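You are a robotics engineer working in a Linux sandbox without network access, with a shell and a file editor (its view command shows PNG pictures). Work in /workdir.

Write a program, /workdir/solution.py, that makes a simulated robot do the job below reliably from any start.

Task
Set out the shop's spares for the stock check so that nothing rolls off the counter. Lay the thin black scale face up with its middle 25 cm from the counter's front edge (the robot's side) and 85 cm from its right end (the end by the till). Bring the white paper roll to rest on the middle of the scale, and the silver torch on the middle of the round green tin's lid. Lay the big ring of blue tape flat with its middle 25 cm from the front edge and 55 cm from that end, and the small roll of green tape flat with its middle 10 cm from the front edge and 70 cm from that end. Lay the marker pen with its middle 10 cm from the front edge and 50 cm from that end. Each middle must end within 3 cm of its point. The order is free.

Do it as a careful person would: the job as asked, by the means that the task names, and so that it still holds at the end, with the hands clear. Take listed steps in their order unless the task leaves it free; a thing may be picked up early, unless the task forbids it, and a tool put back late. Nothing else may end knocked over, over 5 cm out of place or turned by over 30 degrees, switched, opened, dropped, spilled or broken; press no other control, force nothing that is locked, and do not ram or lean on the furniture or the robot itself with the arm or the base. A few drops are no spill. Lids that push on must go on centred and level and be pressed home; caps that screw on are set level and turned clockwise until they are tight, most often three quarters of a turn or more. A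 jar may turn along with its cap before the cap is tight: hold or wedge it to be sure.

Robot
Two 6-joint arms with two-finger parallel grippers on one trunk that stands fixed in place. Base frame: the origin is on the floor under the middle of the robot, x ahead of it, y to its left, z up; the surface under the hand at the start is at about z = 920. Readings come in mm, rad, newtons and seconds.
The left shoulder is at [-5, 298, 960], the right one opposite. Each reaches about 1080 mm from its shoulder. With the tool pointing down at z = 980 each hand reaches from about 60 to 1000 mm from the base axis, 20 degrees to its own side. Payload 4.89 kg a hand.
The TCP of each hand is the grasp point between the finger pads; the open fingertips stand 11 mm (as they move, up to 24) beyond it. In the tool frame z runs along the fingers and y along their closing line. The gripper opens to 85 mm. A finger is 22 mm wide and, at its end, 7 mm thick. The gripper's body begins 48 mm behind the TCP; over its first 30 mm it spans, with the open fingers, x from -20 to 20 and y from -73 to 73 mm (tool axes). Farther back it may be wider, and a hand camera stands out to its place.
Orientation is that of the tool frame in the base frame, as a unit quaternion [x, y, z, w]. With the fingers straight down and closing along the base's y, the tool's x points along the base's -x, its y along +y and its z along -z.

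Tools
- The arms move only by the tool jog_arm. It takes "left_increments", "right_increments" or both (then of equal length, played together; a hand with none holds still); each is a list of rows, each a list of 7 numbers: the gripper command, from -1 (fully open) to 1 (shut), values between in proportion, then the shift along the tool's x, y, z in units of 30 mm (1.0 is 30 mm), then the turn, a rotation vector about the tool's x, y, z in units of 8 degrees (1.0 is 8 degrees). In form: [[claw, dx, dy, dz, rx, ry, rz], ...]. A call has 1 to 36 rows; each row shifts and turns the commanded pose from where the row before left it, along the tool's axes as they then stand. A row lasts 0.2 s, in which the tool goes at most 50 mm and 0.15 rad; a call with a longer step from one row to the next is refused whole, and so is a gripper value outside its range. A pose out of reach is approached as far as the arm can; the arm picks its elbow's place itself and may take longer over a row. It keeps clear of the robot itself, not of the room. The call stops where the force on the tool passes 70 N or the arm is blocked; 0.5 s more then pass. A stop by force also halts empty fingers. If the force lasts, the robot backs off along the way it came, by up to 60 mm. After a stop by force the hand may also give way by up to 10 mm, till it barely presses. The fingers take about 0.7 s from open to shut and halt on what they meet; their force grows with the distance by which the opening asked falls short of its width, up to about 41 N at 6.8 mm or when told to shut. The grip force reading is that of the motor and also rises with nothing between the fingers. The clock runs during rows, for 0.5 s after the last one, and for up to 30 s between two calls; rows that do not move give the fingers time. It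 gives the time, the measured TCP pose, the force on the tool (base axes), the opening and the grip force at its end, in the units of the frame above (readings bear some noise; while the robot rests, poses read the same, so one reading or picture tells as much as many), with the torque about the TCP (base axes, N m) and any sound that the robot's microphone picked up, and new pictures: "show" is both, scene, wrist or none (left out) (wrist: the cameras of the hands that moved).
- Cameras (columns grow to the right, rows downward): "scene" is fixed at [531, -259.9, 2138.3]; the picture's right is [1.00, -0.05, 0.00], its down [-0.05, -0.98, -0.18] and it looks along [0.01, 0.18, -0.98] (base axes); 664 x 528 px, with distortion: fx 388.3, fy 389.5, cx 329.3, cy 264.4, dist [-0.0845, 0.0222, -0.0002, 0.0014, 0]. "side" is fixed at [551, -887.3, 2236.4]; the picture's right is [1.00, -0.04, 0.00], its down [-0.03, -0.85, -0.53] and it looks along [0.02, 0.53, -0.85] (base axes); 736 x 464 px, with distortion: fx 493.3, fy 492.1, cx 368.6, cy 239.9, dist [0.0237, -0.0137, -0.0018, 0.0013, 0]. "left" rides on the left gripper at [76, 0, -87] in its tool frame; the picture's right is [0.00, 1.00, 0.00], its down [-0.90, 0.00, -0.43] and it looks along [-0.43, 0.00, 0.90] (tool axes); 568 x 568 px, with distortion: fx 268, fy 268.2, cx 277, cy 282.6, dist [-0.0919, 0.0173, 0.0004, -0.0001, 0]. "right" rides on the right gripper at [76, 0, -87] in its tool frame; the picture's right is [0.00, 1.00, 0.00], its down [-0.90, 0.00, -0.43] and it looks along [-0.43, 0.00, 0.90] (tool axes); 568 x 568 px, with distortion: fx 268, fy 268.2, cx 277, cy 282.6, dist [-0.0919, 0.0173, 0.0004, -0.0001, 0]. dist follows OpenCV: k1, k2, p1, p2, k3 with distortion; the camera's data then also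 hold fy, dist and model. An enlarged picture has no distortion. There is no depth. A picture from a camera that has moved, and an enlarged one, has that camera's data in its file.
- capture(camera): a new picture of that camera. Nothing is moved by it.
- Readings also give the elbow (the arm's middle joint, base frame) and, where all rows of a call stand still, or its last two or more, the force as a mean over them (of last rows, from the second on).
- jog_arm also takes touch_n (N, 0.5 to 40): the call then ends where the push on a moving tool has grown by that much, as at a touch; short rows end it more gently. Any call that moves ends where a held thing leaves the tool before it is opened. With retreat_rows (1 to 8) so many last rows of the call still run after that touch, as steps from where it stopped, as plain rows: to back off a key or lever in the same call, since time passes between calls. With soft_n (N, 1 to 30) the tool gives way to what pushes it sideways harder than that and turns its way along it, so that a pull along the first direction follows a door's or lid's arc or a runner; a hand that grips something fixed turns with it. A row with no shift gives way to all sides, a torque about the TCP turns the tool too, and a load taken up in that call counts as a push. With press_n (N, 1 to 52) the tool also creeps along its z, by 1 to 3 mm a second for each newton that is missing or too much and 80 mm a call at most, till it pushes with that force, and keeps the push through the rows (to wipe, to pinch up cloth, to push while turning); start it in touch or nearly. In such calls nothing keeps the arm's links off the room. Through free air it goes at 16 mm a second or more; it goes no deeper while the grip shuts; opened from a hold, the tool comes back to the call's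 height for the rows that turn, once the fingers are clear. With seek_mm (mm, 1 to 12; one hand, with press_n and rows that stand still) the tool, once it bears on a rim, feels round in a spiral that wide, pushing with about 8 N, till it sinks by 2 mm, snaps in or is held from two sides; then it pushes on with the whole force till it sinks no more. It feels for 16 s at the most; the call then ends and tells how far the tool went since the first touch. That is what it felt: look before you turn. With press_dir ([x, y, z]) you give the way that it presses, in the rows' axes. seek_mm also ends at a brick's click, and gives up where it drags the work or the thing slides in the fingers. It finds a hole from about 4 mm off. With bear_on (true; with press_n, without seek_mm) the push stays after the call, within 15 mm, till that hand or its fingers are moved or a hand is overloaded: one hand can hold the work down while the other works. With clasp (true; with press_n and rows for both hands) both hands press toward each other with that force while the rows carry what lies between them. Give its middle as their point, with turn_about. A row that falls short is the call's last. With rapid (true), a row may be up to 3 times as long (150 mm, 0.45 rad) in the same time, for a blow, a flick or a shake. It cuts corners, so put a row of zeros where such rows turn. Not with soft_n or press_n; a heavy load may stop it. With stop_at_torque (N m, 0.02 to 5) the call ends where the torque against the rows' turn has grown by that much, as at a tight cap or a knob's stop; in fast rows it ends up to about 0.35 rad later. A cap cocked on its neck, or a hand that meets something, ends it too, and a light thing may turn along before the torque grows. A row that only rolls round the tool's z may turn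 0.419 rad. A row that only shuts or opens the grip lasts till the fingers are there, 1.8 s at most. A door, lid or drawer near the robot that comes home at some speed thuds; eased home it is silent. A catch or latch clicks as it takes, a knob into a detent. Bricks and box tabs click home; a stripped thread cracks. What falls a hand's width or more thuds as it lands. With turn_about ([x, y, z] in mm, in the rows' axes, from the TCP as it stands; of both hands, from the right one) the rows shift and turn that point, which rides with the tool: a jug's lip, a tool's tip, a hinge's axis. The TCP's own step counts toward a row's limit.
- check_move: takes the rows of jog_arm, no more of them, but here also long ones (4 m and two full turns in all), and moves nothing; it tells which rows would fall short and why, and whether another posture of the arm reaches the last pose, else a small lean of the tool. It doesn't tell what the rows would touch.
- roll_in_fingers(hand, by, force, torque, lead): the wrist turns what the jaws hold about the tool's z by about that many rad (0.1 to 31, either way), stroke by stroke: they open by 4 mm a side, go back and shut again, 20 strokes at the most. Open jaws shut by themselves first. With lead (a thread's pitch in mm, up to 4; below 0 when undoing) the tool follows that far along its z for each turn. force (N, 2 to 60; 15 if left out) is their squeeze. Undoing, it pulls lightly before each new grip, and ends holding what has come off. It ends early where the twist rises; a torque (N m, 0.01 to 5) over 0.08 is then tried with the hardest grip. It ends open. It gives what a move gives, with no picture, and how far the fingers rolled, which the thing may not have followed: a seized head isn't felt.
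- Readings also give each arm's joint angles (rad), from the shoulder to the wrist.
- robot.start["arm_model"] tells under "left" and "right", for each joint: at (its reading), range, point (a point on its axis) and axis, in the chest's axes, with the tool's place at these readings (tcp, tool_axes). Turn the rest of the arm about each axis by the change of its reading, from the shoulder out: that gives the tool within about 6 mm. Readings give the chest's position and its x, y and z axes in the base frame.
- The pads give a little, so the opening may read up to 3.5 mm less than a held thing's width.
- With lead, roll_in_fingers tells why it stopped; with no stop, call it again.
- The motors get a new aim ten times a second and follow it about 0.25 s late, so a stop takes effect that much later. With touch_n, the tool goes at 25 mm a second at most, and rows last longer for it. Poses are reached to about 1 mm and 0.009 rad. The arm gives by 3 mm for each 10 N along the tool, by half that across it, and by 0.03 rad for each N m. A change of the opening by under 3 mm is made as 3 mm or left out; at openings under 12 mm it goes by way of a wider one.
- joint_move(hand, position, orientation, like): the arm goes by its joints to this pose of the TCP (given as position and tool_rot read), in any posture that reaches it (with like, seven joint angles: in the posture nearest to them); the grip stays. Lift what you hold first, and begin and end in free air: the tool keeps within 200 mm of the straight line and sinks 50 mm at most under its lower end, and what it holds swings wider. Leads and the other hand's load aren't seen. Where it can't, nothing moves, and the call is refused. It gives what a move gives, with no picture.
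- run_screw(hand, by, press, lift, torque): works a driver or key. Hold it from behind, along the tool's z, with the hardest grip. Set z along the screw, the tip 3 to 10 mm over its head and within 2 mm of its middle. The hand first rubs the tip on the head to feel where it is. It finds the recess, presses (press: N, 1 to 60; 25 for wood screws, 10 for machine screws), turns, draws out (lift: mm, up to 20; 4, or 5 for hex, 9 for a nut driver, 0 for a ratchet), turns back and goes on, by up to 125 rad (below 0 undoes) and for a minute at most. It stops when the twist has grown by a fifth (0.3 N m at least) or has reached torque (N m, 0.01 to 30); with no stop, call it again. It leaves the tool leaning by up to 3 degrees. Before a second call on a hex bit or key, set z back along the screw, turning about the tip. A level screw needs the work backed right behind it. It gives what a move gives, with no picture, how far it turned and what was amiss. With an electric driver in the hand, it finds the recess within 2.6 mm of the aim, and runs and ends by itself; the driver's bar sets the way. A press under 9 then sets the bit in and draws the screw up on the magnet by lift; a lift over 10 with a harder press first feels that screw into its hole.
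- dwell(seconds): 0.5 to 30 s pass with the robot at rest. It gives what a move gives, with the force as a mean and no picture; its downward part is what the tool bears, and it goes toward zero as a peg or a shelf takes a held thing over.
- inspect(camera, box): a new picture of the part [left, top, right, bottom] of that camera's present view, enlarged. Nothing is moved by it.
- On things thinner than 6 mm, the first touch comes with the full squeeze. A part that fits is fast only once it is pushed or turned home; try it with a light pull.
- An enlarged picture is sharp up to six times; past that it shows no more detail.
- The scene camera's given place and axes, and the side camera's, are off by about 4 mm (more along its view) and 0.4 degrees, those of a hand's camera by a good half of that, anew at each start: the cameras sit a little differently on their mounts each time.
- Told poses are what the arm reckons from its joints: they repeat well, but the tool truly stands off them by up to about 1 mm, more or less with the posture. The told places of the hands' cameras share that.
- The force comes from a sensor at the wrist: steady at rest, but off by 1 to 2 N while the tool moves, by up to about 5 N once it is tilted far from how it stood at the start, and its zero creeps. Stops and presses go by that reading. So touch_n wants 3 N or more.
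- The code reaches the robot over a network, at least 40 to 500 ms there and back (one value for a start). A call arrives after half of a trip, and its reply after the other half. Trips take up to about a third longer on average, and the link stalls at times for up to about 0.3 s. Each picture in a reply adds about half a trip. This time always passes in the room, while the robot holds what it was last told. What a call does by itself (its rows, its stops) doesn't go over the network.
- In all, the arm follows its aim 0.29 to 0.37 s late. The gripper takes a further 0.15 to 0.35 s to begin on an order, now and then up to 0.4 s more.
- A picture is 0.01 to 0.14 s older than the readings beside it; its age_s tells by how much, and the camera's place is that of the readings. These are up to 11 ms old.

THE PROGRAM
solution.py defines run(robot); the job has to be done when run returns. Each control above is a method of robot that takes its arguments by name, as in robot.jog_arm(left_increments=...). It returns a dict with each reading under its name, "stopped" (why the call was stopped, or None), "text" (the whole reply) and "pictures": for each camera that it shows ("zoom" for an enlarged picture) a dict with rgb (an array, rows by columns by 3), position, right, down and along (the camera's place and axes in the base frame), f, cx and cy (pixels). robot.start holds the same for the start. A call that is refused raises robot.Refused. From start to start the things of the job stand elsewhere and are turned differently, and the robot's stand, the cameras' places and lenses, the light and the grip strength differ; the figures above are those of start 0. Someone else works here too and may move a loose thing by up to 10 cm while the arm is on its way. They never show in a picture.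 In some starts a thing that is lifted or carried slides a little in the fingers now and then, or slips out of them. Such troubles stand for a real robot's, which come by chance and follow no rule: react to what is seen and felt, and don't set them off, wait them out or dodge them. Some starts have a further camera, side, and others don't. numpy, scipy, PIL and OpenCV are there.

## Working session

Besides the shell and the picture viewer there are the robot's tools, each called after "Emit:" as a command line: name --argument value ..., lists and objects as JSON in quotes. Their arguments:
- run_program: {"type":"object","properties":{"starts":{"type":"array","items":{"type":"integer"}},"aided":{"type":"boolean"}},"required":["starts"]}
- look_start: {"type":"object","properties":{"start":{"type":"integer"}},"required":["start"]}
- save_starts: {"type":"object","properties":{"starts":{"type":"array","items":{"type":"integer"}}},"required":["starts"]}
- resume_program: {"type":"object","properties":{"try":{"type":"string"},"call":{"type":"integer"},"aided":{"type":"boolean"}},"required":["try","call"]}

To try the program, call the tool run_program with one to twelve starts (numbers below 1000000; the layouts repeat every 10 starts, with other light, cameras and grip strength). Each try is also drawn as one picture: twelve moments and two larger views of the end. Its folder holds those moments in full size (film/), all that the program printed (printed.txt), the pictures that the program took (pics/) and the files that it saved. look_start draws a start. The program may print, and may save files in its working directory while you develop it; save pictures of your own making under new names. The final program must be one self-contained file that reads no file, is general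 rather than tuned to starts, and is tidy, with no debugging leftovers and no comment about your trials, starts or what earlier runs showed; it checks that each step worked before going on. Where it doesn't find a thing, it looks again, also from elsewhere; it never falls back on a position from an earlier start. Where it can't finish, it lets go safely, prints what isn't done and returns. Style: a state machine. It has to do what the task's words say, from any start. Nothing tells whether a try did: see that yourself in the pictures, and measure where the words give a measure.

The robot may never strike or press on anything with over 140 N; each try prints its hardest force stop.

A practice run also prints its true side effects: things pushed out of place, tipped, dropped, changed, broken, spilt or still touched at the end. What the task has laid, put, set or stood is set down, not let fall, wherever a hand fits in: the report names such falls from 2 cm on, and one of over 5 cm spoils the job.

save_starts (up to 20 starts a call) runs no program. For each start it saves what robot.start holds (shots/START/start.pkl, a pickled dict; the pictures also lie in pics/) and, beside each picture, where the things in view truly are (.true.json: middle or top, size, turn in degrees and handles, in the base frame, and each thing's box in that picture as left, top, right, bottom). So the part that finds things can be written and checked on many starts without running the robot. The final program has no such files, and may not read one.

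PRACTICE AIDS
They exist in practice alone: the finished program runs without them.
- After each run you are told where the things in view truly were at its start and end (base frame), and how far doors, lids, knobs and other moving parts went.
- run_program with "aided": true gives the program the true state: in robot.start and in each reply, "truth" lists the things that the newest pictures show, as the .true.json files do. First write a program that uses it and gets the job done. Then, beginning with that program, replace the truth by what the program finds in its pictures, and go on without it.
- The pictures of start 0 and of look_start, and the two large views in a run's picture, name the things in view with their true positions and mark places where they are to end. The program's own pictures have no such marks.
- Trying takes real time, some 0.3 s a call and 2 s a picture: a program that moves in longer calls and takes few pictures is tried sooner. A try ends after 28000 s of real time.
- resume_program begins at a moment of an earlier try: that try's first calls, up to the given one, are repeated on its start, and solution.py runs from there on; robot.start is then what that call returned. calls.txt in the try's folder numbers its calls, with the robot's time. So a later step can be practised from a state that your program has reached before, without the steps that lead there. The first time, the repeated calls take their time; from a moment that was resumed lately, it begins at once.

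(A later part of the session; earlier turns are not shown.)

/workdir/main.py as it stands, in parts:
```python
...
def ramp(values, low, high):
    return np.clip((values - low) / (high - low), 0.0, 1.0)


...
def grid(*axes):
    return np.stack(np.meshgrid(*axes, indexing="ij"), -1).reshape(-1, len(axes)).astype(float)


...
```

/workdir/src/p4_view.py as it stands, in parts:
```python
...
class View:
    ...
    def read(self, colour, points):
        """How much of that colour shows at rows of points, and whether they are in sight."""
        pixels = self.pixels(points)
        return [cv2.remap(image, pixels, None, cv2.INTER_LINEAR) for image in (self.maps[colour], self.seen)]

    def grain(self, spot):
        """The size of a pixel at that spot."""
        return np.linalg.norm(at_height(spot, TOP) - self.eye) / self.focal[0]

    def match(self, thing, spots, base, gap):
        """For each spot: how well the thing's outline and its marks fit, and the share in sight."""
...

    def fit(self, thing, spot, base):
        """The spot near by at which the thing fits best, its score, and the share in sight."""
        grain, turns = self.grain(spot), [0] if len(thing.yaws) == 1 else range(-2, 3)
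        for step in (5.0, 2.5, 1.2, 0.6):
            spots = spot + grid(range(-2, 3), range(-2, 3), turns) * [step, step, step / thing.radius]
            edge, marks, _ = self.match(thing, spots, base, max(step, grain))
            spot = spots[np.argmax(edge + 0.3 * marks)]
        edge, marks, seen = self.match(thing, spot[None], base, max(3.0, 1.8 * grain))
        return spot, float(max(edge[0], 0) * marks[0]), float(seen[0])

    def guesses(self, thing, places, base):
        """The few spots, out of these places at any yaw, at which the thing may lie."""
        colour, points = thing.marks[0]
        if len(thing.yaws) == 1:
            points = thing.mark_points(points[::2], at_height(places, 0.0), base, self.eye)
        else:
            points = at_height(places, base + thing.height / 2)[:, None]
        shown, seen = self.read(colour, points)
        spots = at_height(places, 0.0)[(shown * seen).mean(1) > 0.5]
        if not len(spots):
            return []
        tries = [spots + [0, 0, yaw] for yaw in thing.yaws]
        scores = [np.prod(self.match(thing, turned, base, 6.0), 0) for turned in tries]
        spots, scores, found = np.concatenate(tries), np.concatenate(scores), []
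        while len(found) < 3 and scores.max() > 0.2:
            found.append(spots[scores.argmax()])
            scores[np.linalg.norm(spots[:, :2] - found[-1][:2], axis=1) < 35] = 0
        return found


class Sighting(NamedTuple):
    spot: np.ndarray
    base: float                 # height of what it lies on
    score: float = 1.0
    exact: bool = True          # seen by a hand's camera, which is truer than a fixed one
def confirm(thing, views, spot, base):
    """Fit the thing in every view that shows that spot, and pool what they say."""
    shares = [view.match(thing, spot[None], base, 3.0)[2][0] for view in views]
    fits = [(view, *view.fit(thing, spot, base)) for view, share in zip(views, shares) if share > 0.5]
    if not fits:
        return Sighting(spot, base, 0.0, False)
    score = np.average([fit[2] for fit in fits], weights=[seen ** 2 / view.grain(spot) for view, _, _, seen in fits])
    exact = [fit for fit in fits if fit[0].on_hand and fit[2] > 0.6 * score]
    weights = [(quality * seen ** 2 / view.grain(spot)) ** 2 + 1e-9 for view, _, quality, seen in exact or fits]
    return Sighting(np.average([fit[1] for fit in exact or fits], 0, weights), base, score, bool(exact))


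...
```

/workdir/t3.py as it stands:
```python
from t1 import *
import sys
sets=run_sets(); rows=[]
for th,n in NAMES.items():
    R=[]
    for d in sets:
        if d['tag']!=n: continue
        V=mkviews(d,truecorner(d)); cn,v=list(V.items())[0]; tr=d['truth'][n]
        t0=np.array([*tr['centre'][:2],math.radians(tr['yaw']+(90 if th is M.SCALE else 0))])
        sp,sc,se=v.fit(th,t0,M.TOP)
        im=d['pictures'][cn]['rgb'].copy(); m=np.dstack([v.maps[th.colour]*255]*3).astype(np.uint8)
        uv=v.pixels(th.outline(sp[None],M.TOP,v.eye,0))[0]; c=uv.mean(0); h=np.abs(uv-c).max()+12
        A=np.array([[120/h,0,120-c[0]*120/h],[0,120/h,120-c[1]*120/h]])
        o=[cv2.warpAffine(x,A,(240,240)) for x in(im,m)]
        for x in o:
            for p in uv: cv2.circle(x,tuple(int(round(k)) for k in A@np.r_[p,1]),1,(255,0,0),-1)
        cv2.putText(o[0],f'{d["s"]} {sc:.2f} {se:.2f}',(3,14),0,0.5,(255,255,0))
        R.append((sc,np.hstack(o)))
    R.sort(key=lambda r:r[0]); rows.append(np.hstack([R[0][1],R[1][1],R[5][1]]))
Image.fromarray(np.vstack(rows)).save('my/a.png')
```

View /workdir/my/a.png

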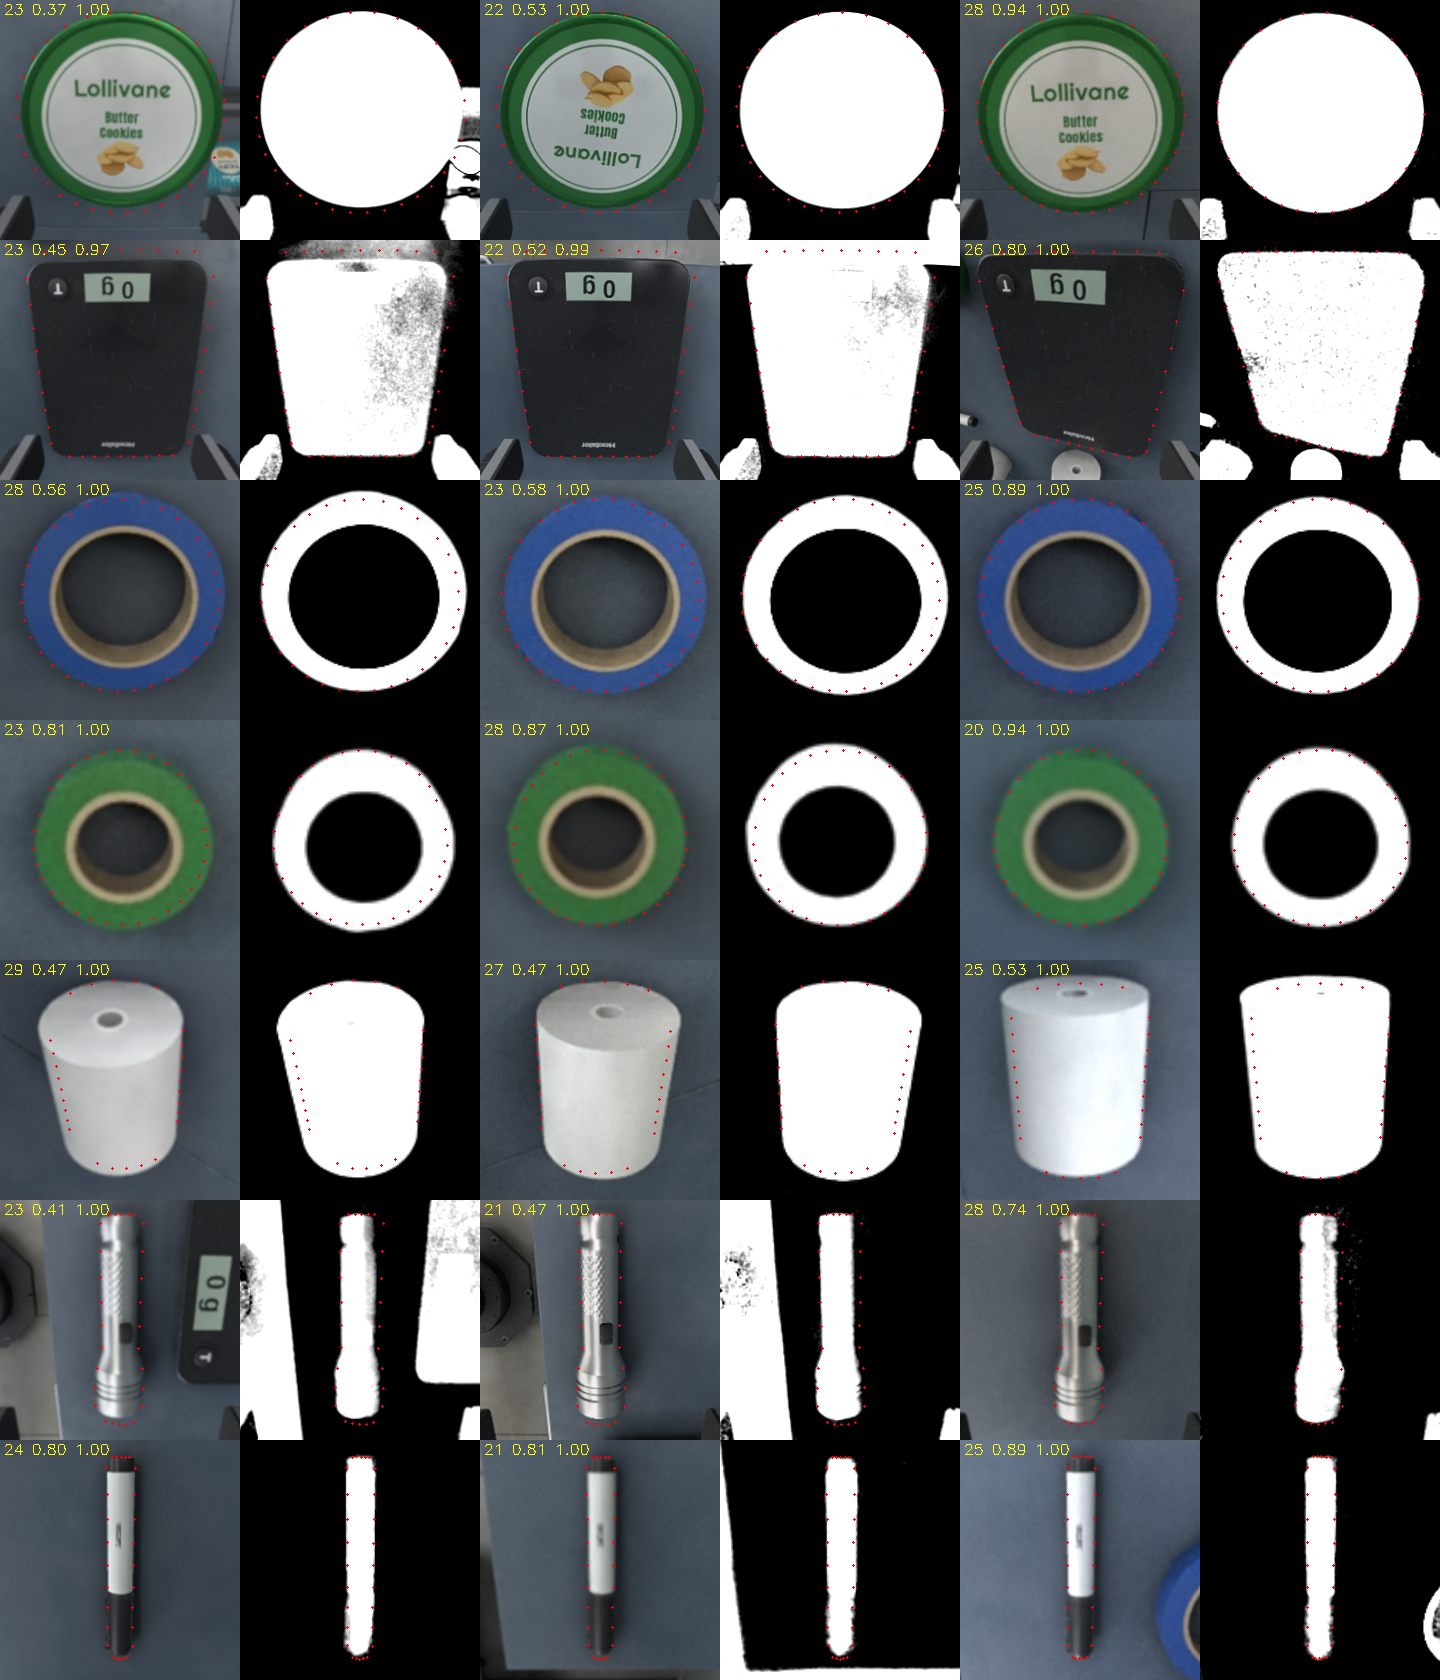

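```bash
cd /workdir; python3 - <<'E'
s=open('src/p4_view.py').read()
a=s.index('    def fit(self'); b=s.index('    def guesses')
s=s[:a]+'''    def fit(self, thing, spot, base):
        """The spot near by at which the thing fits best, its score, and the share in sight."""
        turns = [0] if len(thing.yaws) == 1 else range(-2, 3)
        spots = spot + grid(range(-2, 3), range(-2, 3), turns) * [5.0, 5.0, 5.0 / thing.radius]
        edge, marks, _ = self.match(thing, spots, base, 5.0)
        spot, slack = spots[np.argmax(edge + 0.3 * marks)], 1.5 + 0.7 * self.grain(spot)
        nudges = np.diag([1.0, 1.0, (len(thing.yaws) > 1) / thing.radius])
        for tolerance in (8.0, 5.0, slack, slack):
            offsets, clear, slopes = self._edges(thing, spot, base, nudges)
            weights = clear / (1 + (offsets / tolerance) ** 4)
            normal = (slopes.T * weights) @ slopes + np.diag([0.3, 0.3, 0.3, 5.0])
            change = np.linalg.solve(normal, (slopes.T * weights) @ offsets)
            spot = spot + change[:3] @ nudges
        misfit = offsets - slopes @ np.r_[change[:3], np.clip(change[3], -2.5, 2.5)]
        _, marks, seen = self.match(thing, spot[None], base, 7.0)
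        outline = np.mean(clear / (1 + (misfit / slack) ** 4)) / (seen[0] + 0.02)
        return spot, float(min(outline, 1.0) * marks[0]), float(seen[0])

    def _edges(self, thing, spot, base, nudges):
        """Along the model's outline: how far outside it the picture's edge lies, how clear that
        edge is, and how far each nudge of the spot, or a swelling by blur, moves the outline out."""
        gaps = np.linspace(-7.0, 7.0, 15)
        outline, outer = (thing.outline(spot[None], base, self.eye, gap)[0] for gap in (0.0, 1.0))
        shown, seen = self.read(thing.colour, outline + gaps[:, None, None] * (outer - outline))
        inside, outside = shown[:3].mean(0), shown[-2:].mean(0)
        filled = np.clip((shown - outside) / np.maximum(inside - outside, 0.1), 0, 1)
        pixels = self.pixels(outline)
        moved = self.pixels(thing.outline(spot + nudges, base, self.eye, 0.0)) - pixels
        outward = self.pixels(outer) - pixels
        slopes = (moved * outward).sum(-1) / ((outward ** 2).sum(-1) + 1e-9)
        clear = ramp(inside - outside, 0.15, 0.6) * seen.min(0)
        return filled.sum(0) - len(gaps) / 2, clear, np.c_[slopes.T, np.ones(len(outline))]

'''+s[b:]
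s=s.replace("    score = np.average([fit[2] for fit in fits], weights=[seen ** 2 / view.grain(spot) for view, _, _, seen in fits])\n","    weights = [seen ** 2 / view.grain(spot) for view, _, _, seen in fits]\n    score = float(np.average([fit[2] for fit in fits], weights=weights))\n")
open('src/p4_view.py','w').write(s)
E
cat src/p[1-4]*.py > main.py; python3 t2.py | cut -c1-200 | tail -22; python3 t3.py
```

```text
26 torch Sighting(spot=array([542.64, 248.44,   4.71]), base=920.0, score=0.8697283529083177, exact=True) [548.   249.    -1.57] 0.4327676696392534
27 till roll Sighting(spot=array([ 878.83, -147.36,    2.83]), base=920.0, score=0.9524899455107484, exact=True) [ 877.   -144.     -0.31] 0.46095229938714505
27 torch Sighting(spot=array([647.31, 356.14,   4.73]), base=920.0, score=0.8529338213867145, exact=True) [647.   361.    -1.57] 0.4362419620744212
28 till roll Sighting(spot=array([ 751.09, -203.4 ,    1.65]), base=920.0, score=0.877913040015048, exact=True) [ 750.   -203.      1.62] 0.44308150458655227
28 torch Sighting(spot=array([559.73, 305.05,   4.72]), base=920.0, score=0.7637378817534337, exact=True) [559.   307.    -1.57] 0.4453967666023346
28 marker pen Sighting(spot=array([ 590.26, -665.13,    4.71]), base=920.0, score=0.7576956760649021, exact=True) [ 590.   -664.     -1.57] 0.4342129077822432
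29 torch Sighting(spot=array([578.64, 497.46,   4.72]), base=920.0, score=0.7181039206957285, exact=True) [580.   504.    -1.57] 0.43672141339600734
tin                score [0.8  0.94 0.96] err mean [-1.55 -2.77  0.  ] max [5.96 6.8  0.  ] second 0.0
scale              score [0.76 0.84 0.9 ] err mean [ 0.59  0.76 -0.1 ] max [4.75 4.67 1.08] second 0.4
blue tape          score [0.92 0.95 0.95] err mean [-0.32 -1.05  0.  ] max [4.44 6.57 0.  ] second 0.0
green tape         score [0.94 0.95 0.95] err mean [-0.01 -0.98  0.  ] max [3.11 5.23 0.  ] second 0.0
paper roll         score [0.85 0.95 0.95] err mean [ 0.68 -2.02  0.19] max [3.5  4.48 1.65] second 0.52
torch              score [0.72 0.86 0.94] err mean [-0.22 -2.75  0.56] max [5.36 6.54 1.28] second 0.47
marker pen         score [0.67 0.75 0.84] err mean [-0.44 -1.37 -0.11] max [4.99 8.43 0.79] second 0.46
close torch        score [0.67 0.85 0.91] err mean [-2.01 -1.44 -0.36] max [4.64 3.67 1.05] second 0.0
close tin          score [0.56 0.91 0.93] err mean [-0.42 -1.08  0.  ] max [3.46 3.45 0.  ] second 0.0
close scale        score [0.63 0.9  0.96] err mean [-0.89 -1.23 -0.1 ] max [2.87 2.9  0.53] second 0.0
close paper roll   score [0.73 0.95 0.95] err mean [ 1.27 -1.12  0.14] max [5.23 5.91 0.81] second 0.0
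close green tape   score [0.95 0.95 0.95] err mean [-0.83 -0.89  0.  ] max [3.42 4.52 0.  ] second 0.0
close blue tape    score [0.94 0.95 0.95] err mean [-0.45 -1.17  0.  ] max [3.5  4.82 0.  ] second 0.0
close marker pen   score [0.77 0.89 0.92] err mean [ 0.22  1.7  -0.66] max [4.21 4.13 1.12] second 0.0
49.992687940597534
```

View /workdir/my/a.png

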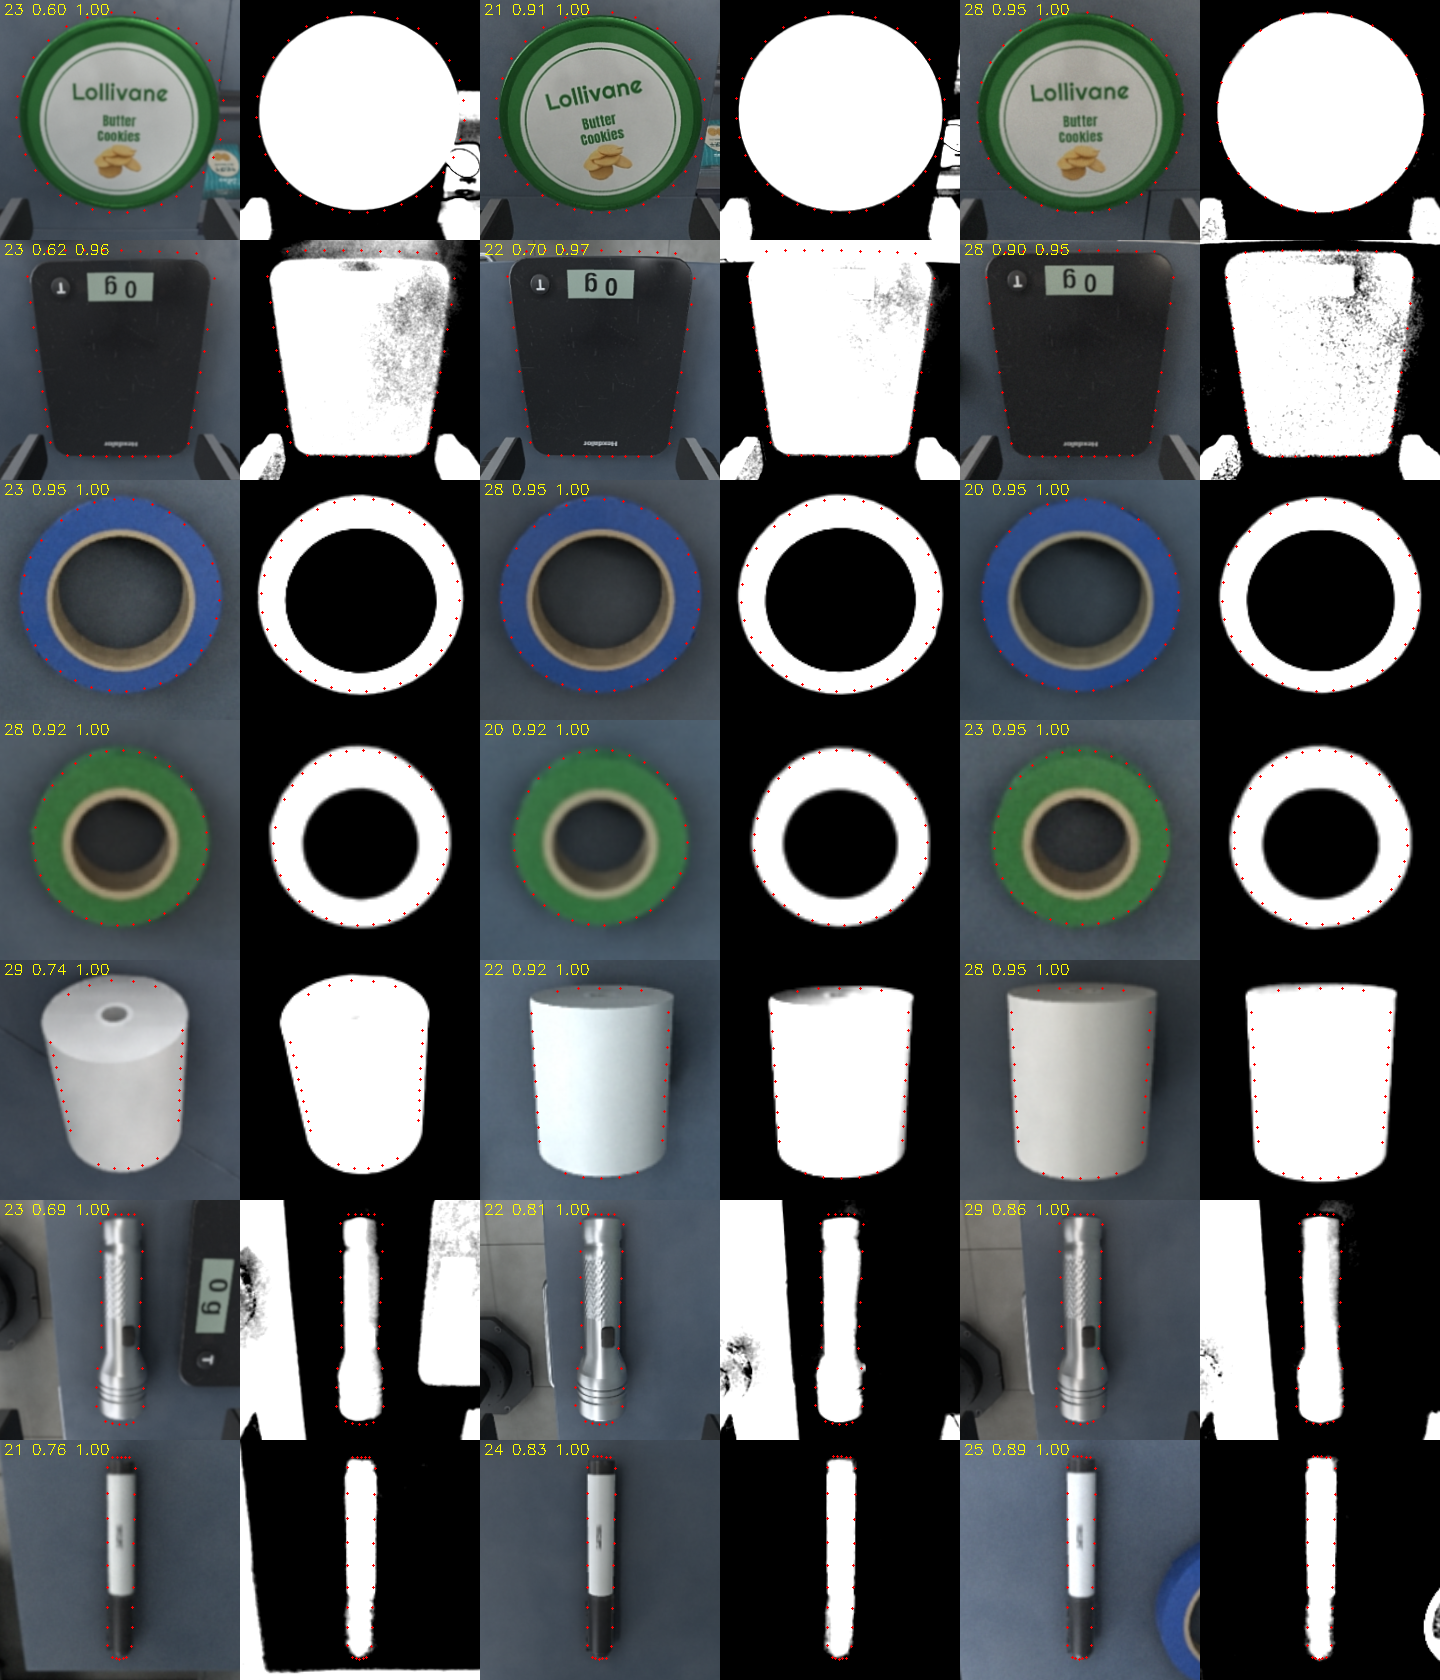

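```bash
cd /workdir && ls && wc -l src/*.py && cat src/p1_geometry.py src/p2_arm.py
```

```text
__pycache__
col.py
ds.py
dump.py
lib0.py
main.py
mont.py
my
pics
runs
shots
solution.py
src
start0
t1.py
t2.py
t3.py
vis1.py
  144 src/p1_geometry.py
  107 src/p2_arm.py
  113 src/p3_things.py
  183 src/p4_view.py
  547 total
"""Set out the shop's spares on the counter for the stock check.

A state machine repeats one cycle until every thing lies on its point: survey the counter,
choose the next step, carry it out, survey again. The scale is too wide for the gripper, so it
is slid into place with two spread fingers; the other things are picked up and set down by touch.
Lengths are in mm and angles in rad, in the robot's base frame.
"""
import math
from collections import Counter as Tally
from enum import Enum, auto
from itertools import product
from typing import NamedTuple

import cv2
import numpy as np
from scipy import ndimage
from scipy.spatial.transform import Rotation

TOP = 920.0                     # height of the counter top
WORK_AREA = (600.0, 1520.0)     # the part of it that is searched: depth, and length from the right end
UP = np.array([0.0, 0.0, 1.0])


# ---------------------------------------------------------------- geometry

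def wrap(angle):
    return (angle + math.pi) % (2 * math.pi) - math.pi


def heading(angle):
    """Level unit vectors for one angle or an array of them."""
    return np.stack([np.cos(angle), np.sin(angle), np.zeros_like(angle)], -1)


def unit(vectors):
    return vectors / np.linalg.norm(vectors, axis=-1, keepdims=True)


def turn(rotation_vector):
    return Rotation.from_rotvec(rotation_vector).as_matrix()


def ramp(values, low, high):
    return np.clip((values - low) / (high - low), 0.0, 1.0)


def distance(a, b):
    """Distance as seen from above."""
    return math.hypot(a[0] - b[0], a[1] - b[1])


def grid(*axes):
    return np.stack(np.meshgrid(*axes, indexing="ij"), -1).reshape(-1, len(axes)).astype(float)


def into_frame(points, spot):
    """The x and y of points in the frame of a spot (x, y, yaw)."""
    c, s = math.cos(spot[2]), math.sin(spot[2])
    return (np.asarray(points)[..., :2] - spot[:2]) @ np.array([[c, -s], [s, c]])


def out_of_frame(points, spot):
    c, s = math.cos(spot[2]), math.sin(spot[2])
    return np.asarray(points) @ np.array([[c, s], [-s, c]]) + spot[:2]


def at_height(points, z):
    points = np.asarray(points, float)
    return np.concatenate([points[..., :2], np.broadcast_to(z, points.shape[:-1])[..., None]], -1)


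class Pose(NamedTuple):
    """A place of the TCP and the tool's axes (columns)."""
    at: np.ndarray
    axes: np.ndarray

    def shifted(self, by):
        return Pose(self.at + by, self.axes)

    def backed(self, by):
        return self.shifted(-by * self.axes[:, 2])


def tool_axes(yaw, pitch=0.0, roll=0.0):
    """Fingers down and closing across the heading yaw; pitch leans them toward that heading,
    roll leans them along their closing line."""
    return Rotation.from_euler("ZXY", [yaw, roll, -pitch]).as_matrix() * [-1.0, 1.0, -1.0]


class Boxes(NamedTuple):
    """Oriented boxes: middles (n, 3), axes (n, 3, 3) and half sizes (n, 3)."""
    middles: np.ndarray
    axes: np.ndarray
    halves: np.ndarray

    @staticmethod
    def join(*groups):
        return Boxes(*(np.concatenate(part) for part in zip(*groups)))

    @staticmethod
    def between(ends, radii):
        """One square beam for each pair of end points."""
        ends, radii = np.array(ends), np.array(radii, float)
        span = ends[:, 1] - ends[:, 0]
        along = unit(span)
        across = unit(np.cross(along, np.eye(3)[np.abs(along).argmin(1)]))
        halves = np.c_[np.linalg.norm(span, axis=1) / 2 + radii, radii, radii]
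        return Boxes(ends.mean(1), np.stack([along, across, np.cross(along, across)], -1), halves)

    def pick(self, index):
        return Boxes(*(part[index] for part in self))

    def carried(self, pose):
        """These boxes, given in the tool frame, in the base frame."""
        return Boxes(pose.at + self.middles @ pose.axes.T, pose.axes @ self.axes, self.halves)

    def bottoms(self):
        return self.middles[:, 2] - (np.abs(self.axes[:, 2]) * self.halves).sum(1)

    def corners(self):
        signs = grid([-1, 1], [-1, 1], [-1, 1])
        return self.middles[:, None] + (signs * self.halves[:, None]) @ self.axes.transpose(0, 2, 1)

    def gap(self, points, most=80.0):
        """The distance to the nearest of the points, up to most."""
        corners = self.corners()
        for middle, axes, half, low, high in zip(*self, corners.min(1), corners.max(1)):
            near = points[((points > low - most) & (points < high + most)).all(1)]
            if len(near):
                outside = np.maximum(np.abs((near - middle) @ axes) - half, 0.0)
                most = min(most, math.sqrt((outside ** 2).sum(1).min()))
        return most

    def hide(self, eye, rays):
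        """Which of the rays from the eye meet a box."""
        hidden = np.zeros(len(rays), bool)
        for middle, axes, half in zip(*self):
            start, inverse = (eye - middle) @ axes, 1.0 / (rays @ axes + 1e-9)
            a, b = (-half - start) * inverse, (half - start) * inverse
            enter, leave = np.minimum(a, b).max(1), np.maximum(a, b).min(1)
            hidden |= (enter < leave) & (enter > 0)
        return hidden


# ---------------------------------------------------------------- the arms

OPEN = 85.0
FINGER_HALF_WIDTH = 11.0
FINGERS = slice(0, 2)           # the fingers' boxes among those of hand_boxes


def fingertip(opening):
    """How far the fingertips stand beyond the TCP: they swing on links of 57 mm."""
    return math.sqrt(57.0 ** 2 - max(opening / 2 - 6.0, 0.0) ** 2) - 33.0


def hand_boxes(opening):
    """The hand in the tool frame: fingers, finger links, palm, body and camera."""
    tip, half = fingertip(opening), opening / 2
    bounds = [[(-11, side * half, tip - 38), (11, side * (half + 8), tip)] for side in (-1, 1)]
    bounds += [[(-14, side * (half - 2), -48), (14, side * (half + 27), tip - 38)] for side in (-1, 1)]
    bounds += [[(-20, -73, -78), (20, 73, -48)],
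               [(-42, -60, -150), (42, 60, -78)],
               [(42, -25, -135), (100, 25, -72)]]
    a, b = np.array(bounds, float).transpose(1, 0, 2)
    return Boxes((a + b) / 2, np.tile(np.eye(3), (len(a), 1, 1)), np.abs(b - a) / 2)


class Arm:
    """The geometry of one arm, and the pose and opening that it was last told."""
    MOST_STRETCH = 0.978        # of the straightened arm's length
    MOST_TWIST = 2.85           # of the last joint

    def __init__(self, name, start):
        model, self.name = start["arm_model"][name], name
        points, axes = np.array(model["point"]), np.array(model["axis"])
        hinge = axes[1]
        self.base = points[0] + start["chest position"]
        self.upper = np.linalg.norm(np.cross(points[3] - points[1], hinge))
        self.fore = np.linalg.norm(np.cross(points[4] - points[3], hinge))
        self.wrist = abs((points[6] - points[4]) @ axes[5])
        self.offset = (points[6] - points[0]) @ hinge
        self.hand = (np.array(model["tcp"]) - points[5]) @ np.array(model["tool_axes"])[:, 2]
        self.aim = self.measured(start)
        self.opening = OPEN

    def measured(self, reply):
        return Pose(np.array(reply[self.name + "_position"], float),
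                    Rotation.from_quat(reply[self.name + "_tool_rot"]).as_matrix())

    def bearing(self, pose):
        """The heading of the plane in which the arm bends."""
        x, y, _ = pose.backed(self.hand).at - self.base
        return math.atan2(y, x) - math.asin(np.clip(self.offset / math.hypot(x, y), -1, 1))

    def _wrist(self, pose):
        """The direction of the arm's hinges and the place of its first wrist joint."""
        hinge = heading(self.bearing(pose) + math.pi / 2)
        link = unit(np.cross(pose.axes[:, 2], hinge))
        return hinge, pose.backed(self.hand).at - self.wrist * link - self.offset * hinge

    def stretch(self, pose):
        return np.linalg.norm(self._wrist(pose)[1] - self.base) / (self.upper + self.fore)

    def reaches(self, pose):
        hinge, wrist = self._wrist(pose)
        twist = math.atan2(hinge @ pose.axes[:, 0], hinge @ pose.axes[:, 1])
        stretch = np.linalg.norm(wrist - self.base) / (self.upper + self.fore)
        return 0.35 < stretch < self.MOST_STRETCH and abs(twist) < self.MOST_TWIST

    def within_reach(self, pose):
        """The pose, with the fingers leaned outward as far as it takes to reach it."""
        hinge = np.cross(unit(at_height(pose.at - self.base, 0.0)), UP)
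        for lean in np.arange(0.0, 0.8, 0.04):
            leaned = Pose(pose.at, turn(lean * hinge) @ pose.axes)
            if self.stretch(leaned) < self.MOST_STRETCH - 0.008:
                return leaned
        return pose

    def boxes(self, pose, opening):
        """The hand, the wrist, the forearm and the upper arm."""
        hinge, wrist = self._wrist(pose)
        reach = min(np.linalg.norm(wrist - self.base), self.upper + self.fore)
        toward = unit(wrist - self.base)
        run = (self.upper ** 2 - self.fore ** 2 + reach ** 2) / (2 * reach)
        rise = math.sqrt(max(self.upper ** 2 - run ** 2, 0.0))
        elbow = self.base + run * toward + rise * np.cross(toward, hinge)
        centre, aside = pose.backed(self.hand).at, self.offset * hinge
        links = [(pose.backed(150).at, pose.backed(self.hand + 15).at), (centre, wrist + aside),
                 (wrist + aside, wrist), (wrist, elbow), (elbow + aside, self.base + aside)]
        return Boxes.join(hand_boxes(opening).carried(pose), Boxes.between(links, [45, 45, 48, 52, 65]))

    def between(self, start, end, shares):
        """Poses on the straight way; the hand turns the way that its last joint allows."""
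        ends = []
        for pose in (start, end):
            lean = np.cross(-UP, pose.axes[:, 2])
            lean *= math.acos(np.clip(-pose.axes[2, 2], -1, 1)) / max(np.linalg.norm(lean), 1e-9)
            closing, bearing = turn(-lean) @ pose.axes[:, 1], self.bearing(pose)
            ends.append(np.r_[pose.at, lean, bearing + wrap(math.atan2(-closing[0], closing[1]) - bearing)])
        mixes = [ends[0] + share * (ends[1] - ends[0]) for share in shares]
        return [Pose(mix[:3], turn(mix[3:6]) @ tool_axes(mix[6])) for mix in mixes]

    def steps(self, start, end, shift, swing):
        """Poses from start (left out) to end, at most that shift and that swing apart."""
        coarse = self.between(start, end, np.linspace(0, 1, 5))
        angle = sum(Rotation.from_matrix(a.axes.T @ b.axes).magnitude() for a, b in zip(coarse, coarse[1:]))
        count = max(1, math.ceil(max(np.linalg.norm(end.at - start.at) / shift, angle / swing)))
        return self.between(start, end, np.arange(1, count + 1) / count)
```

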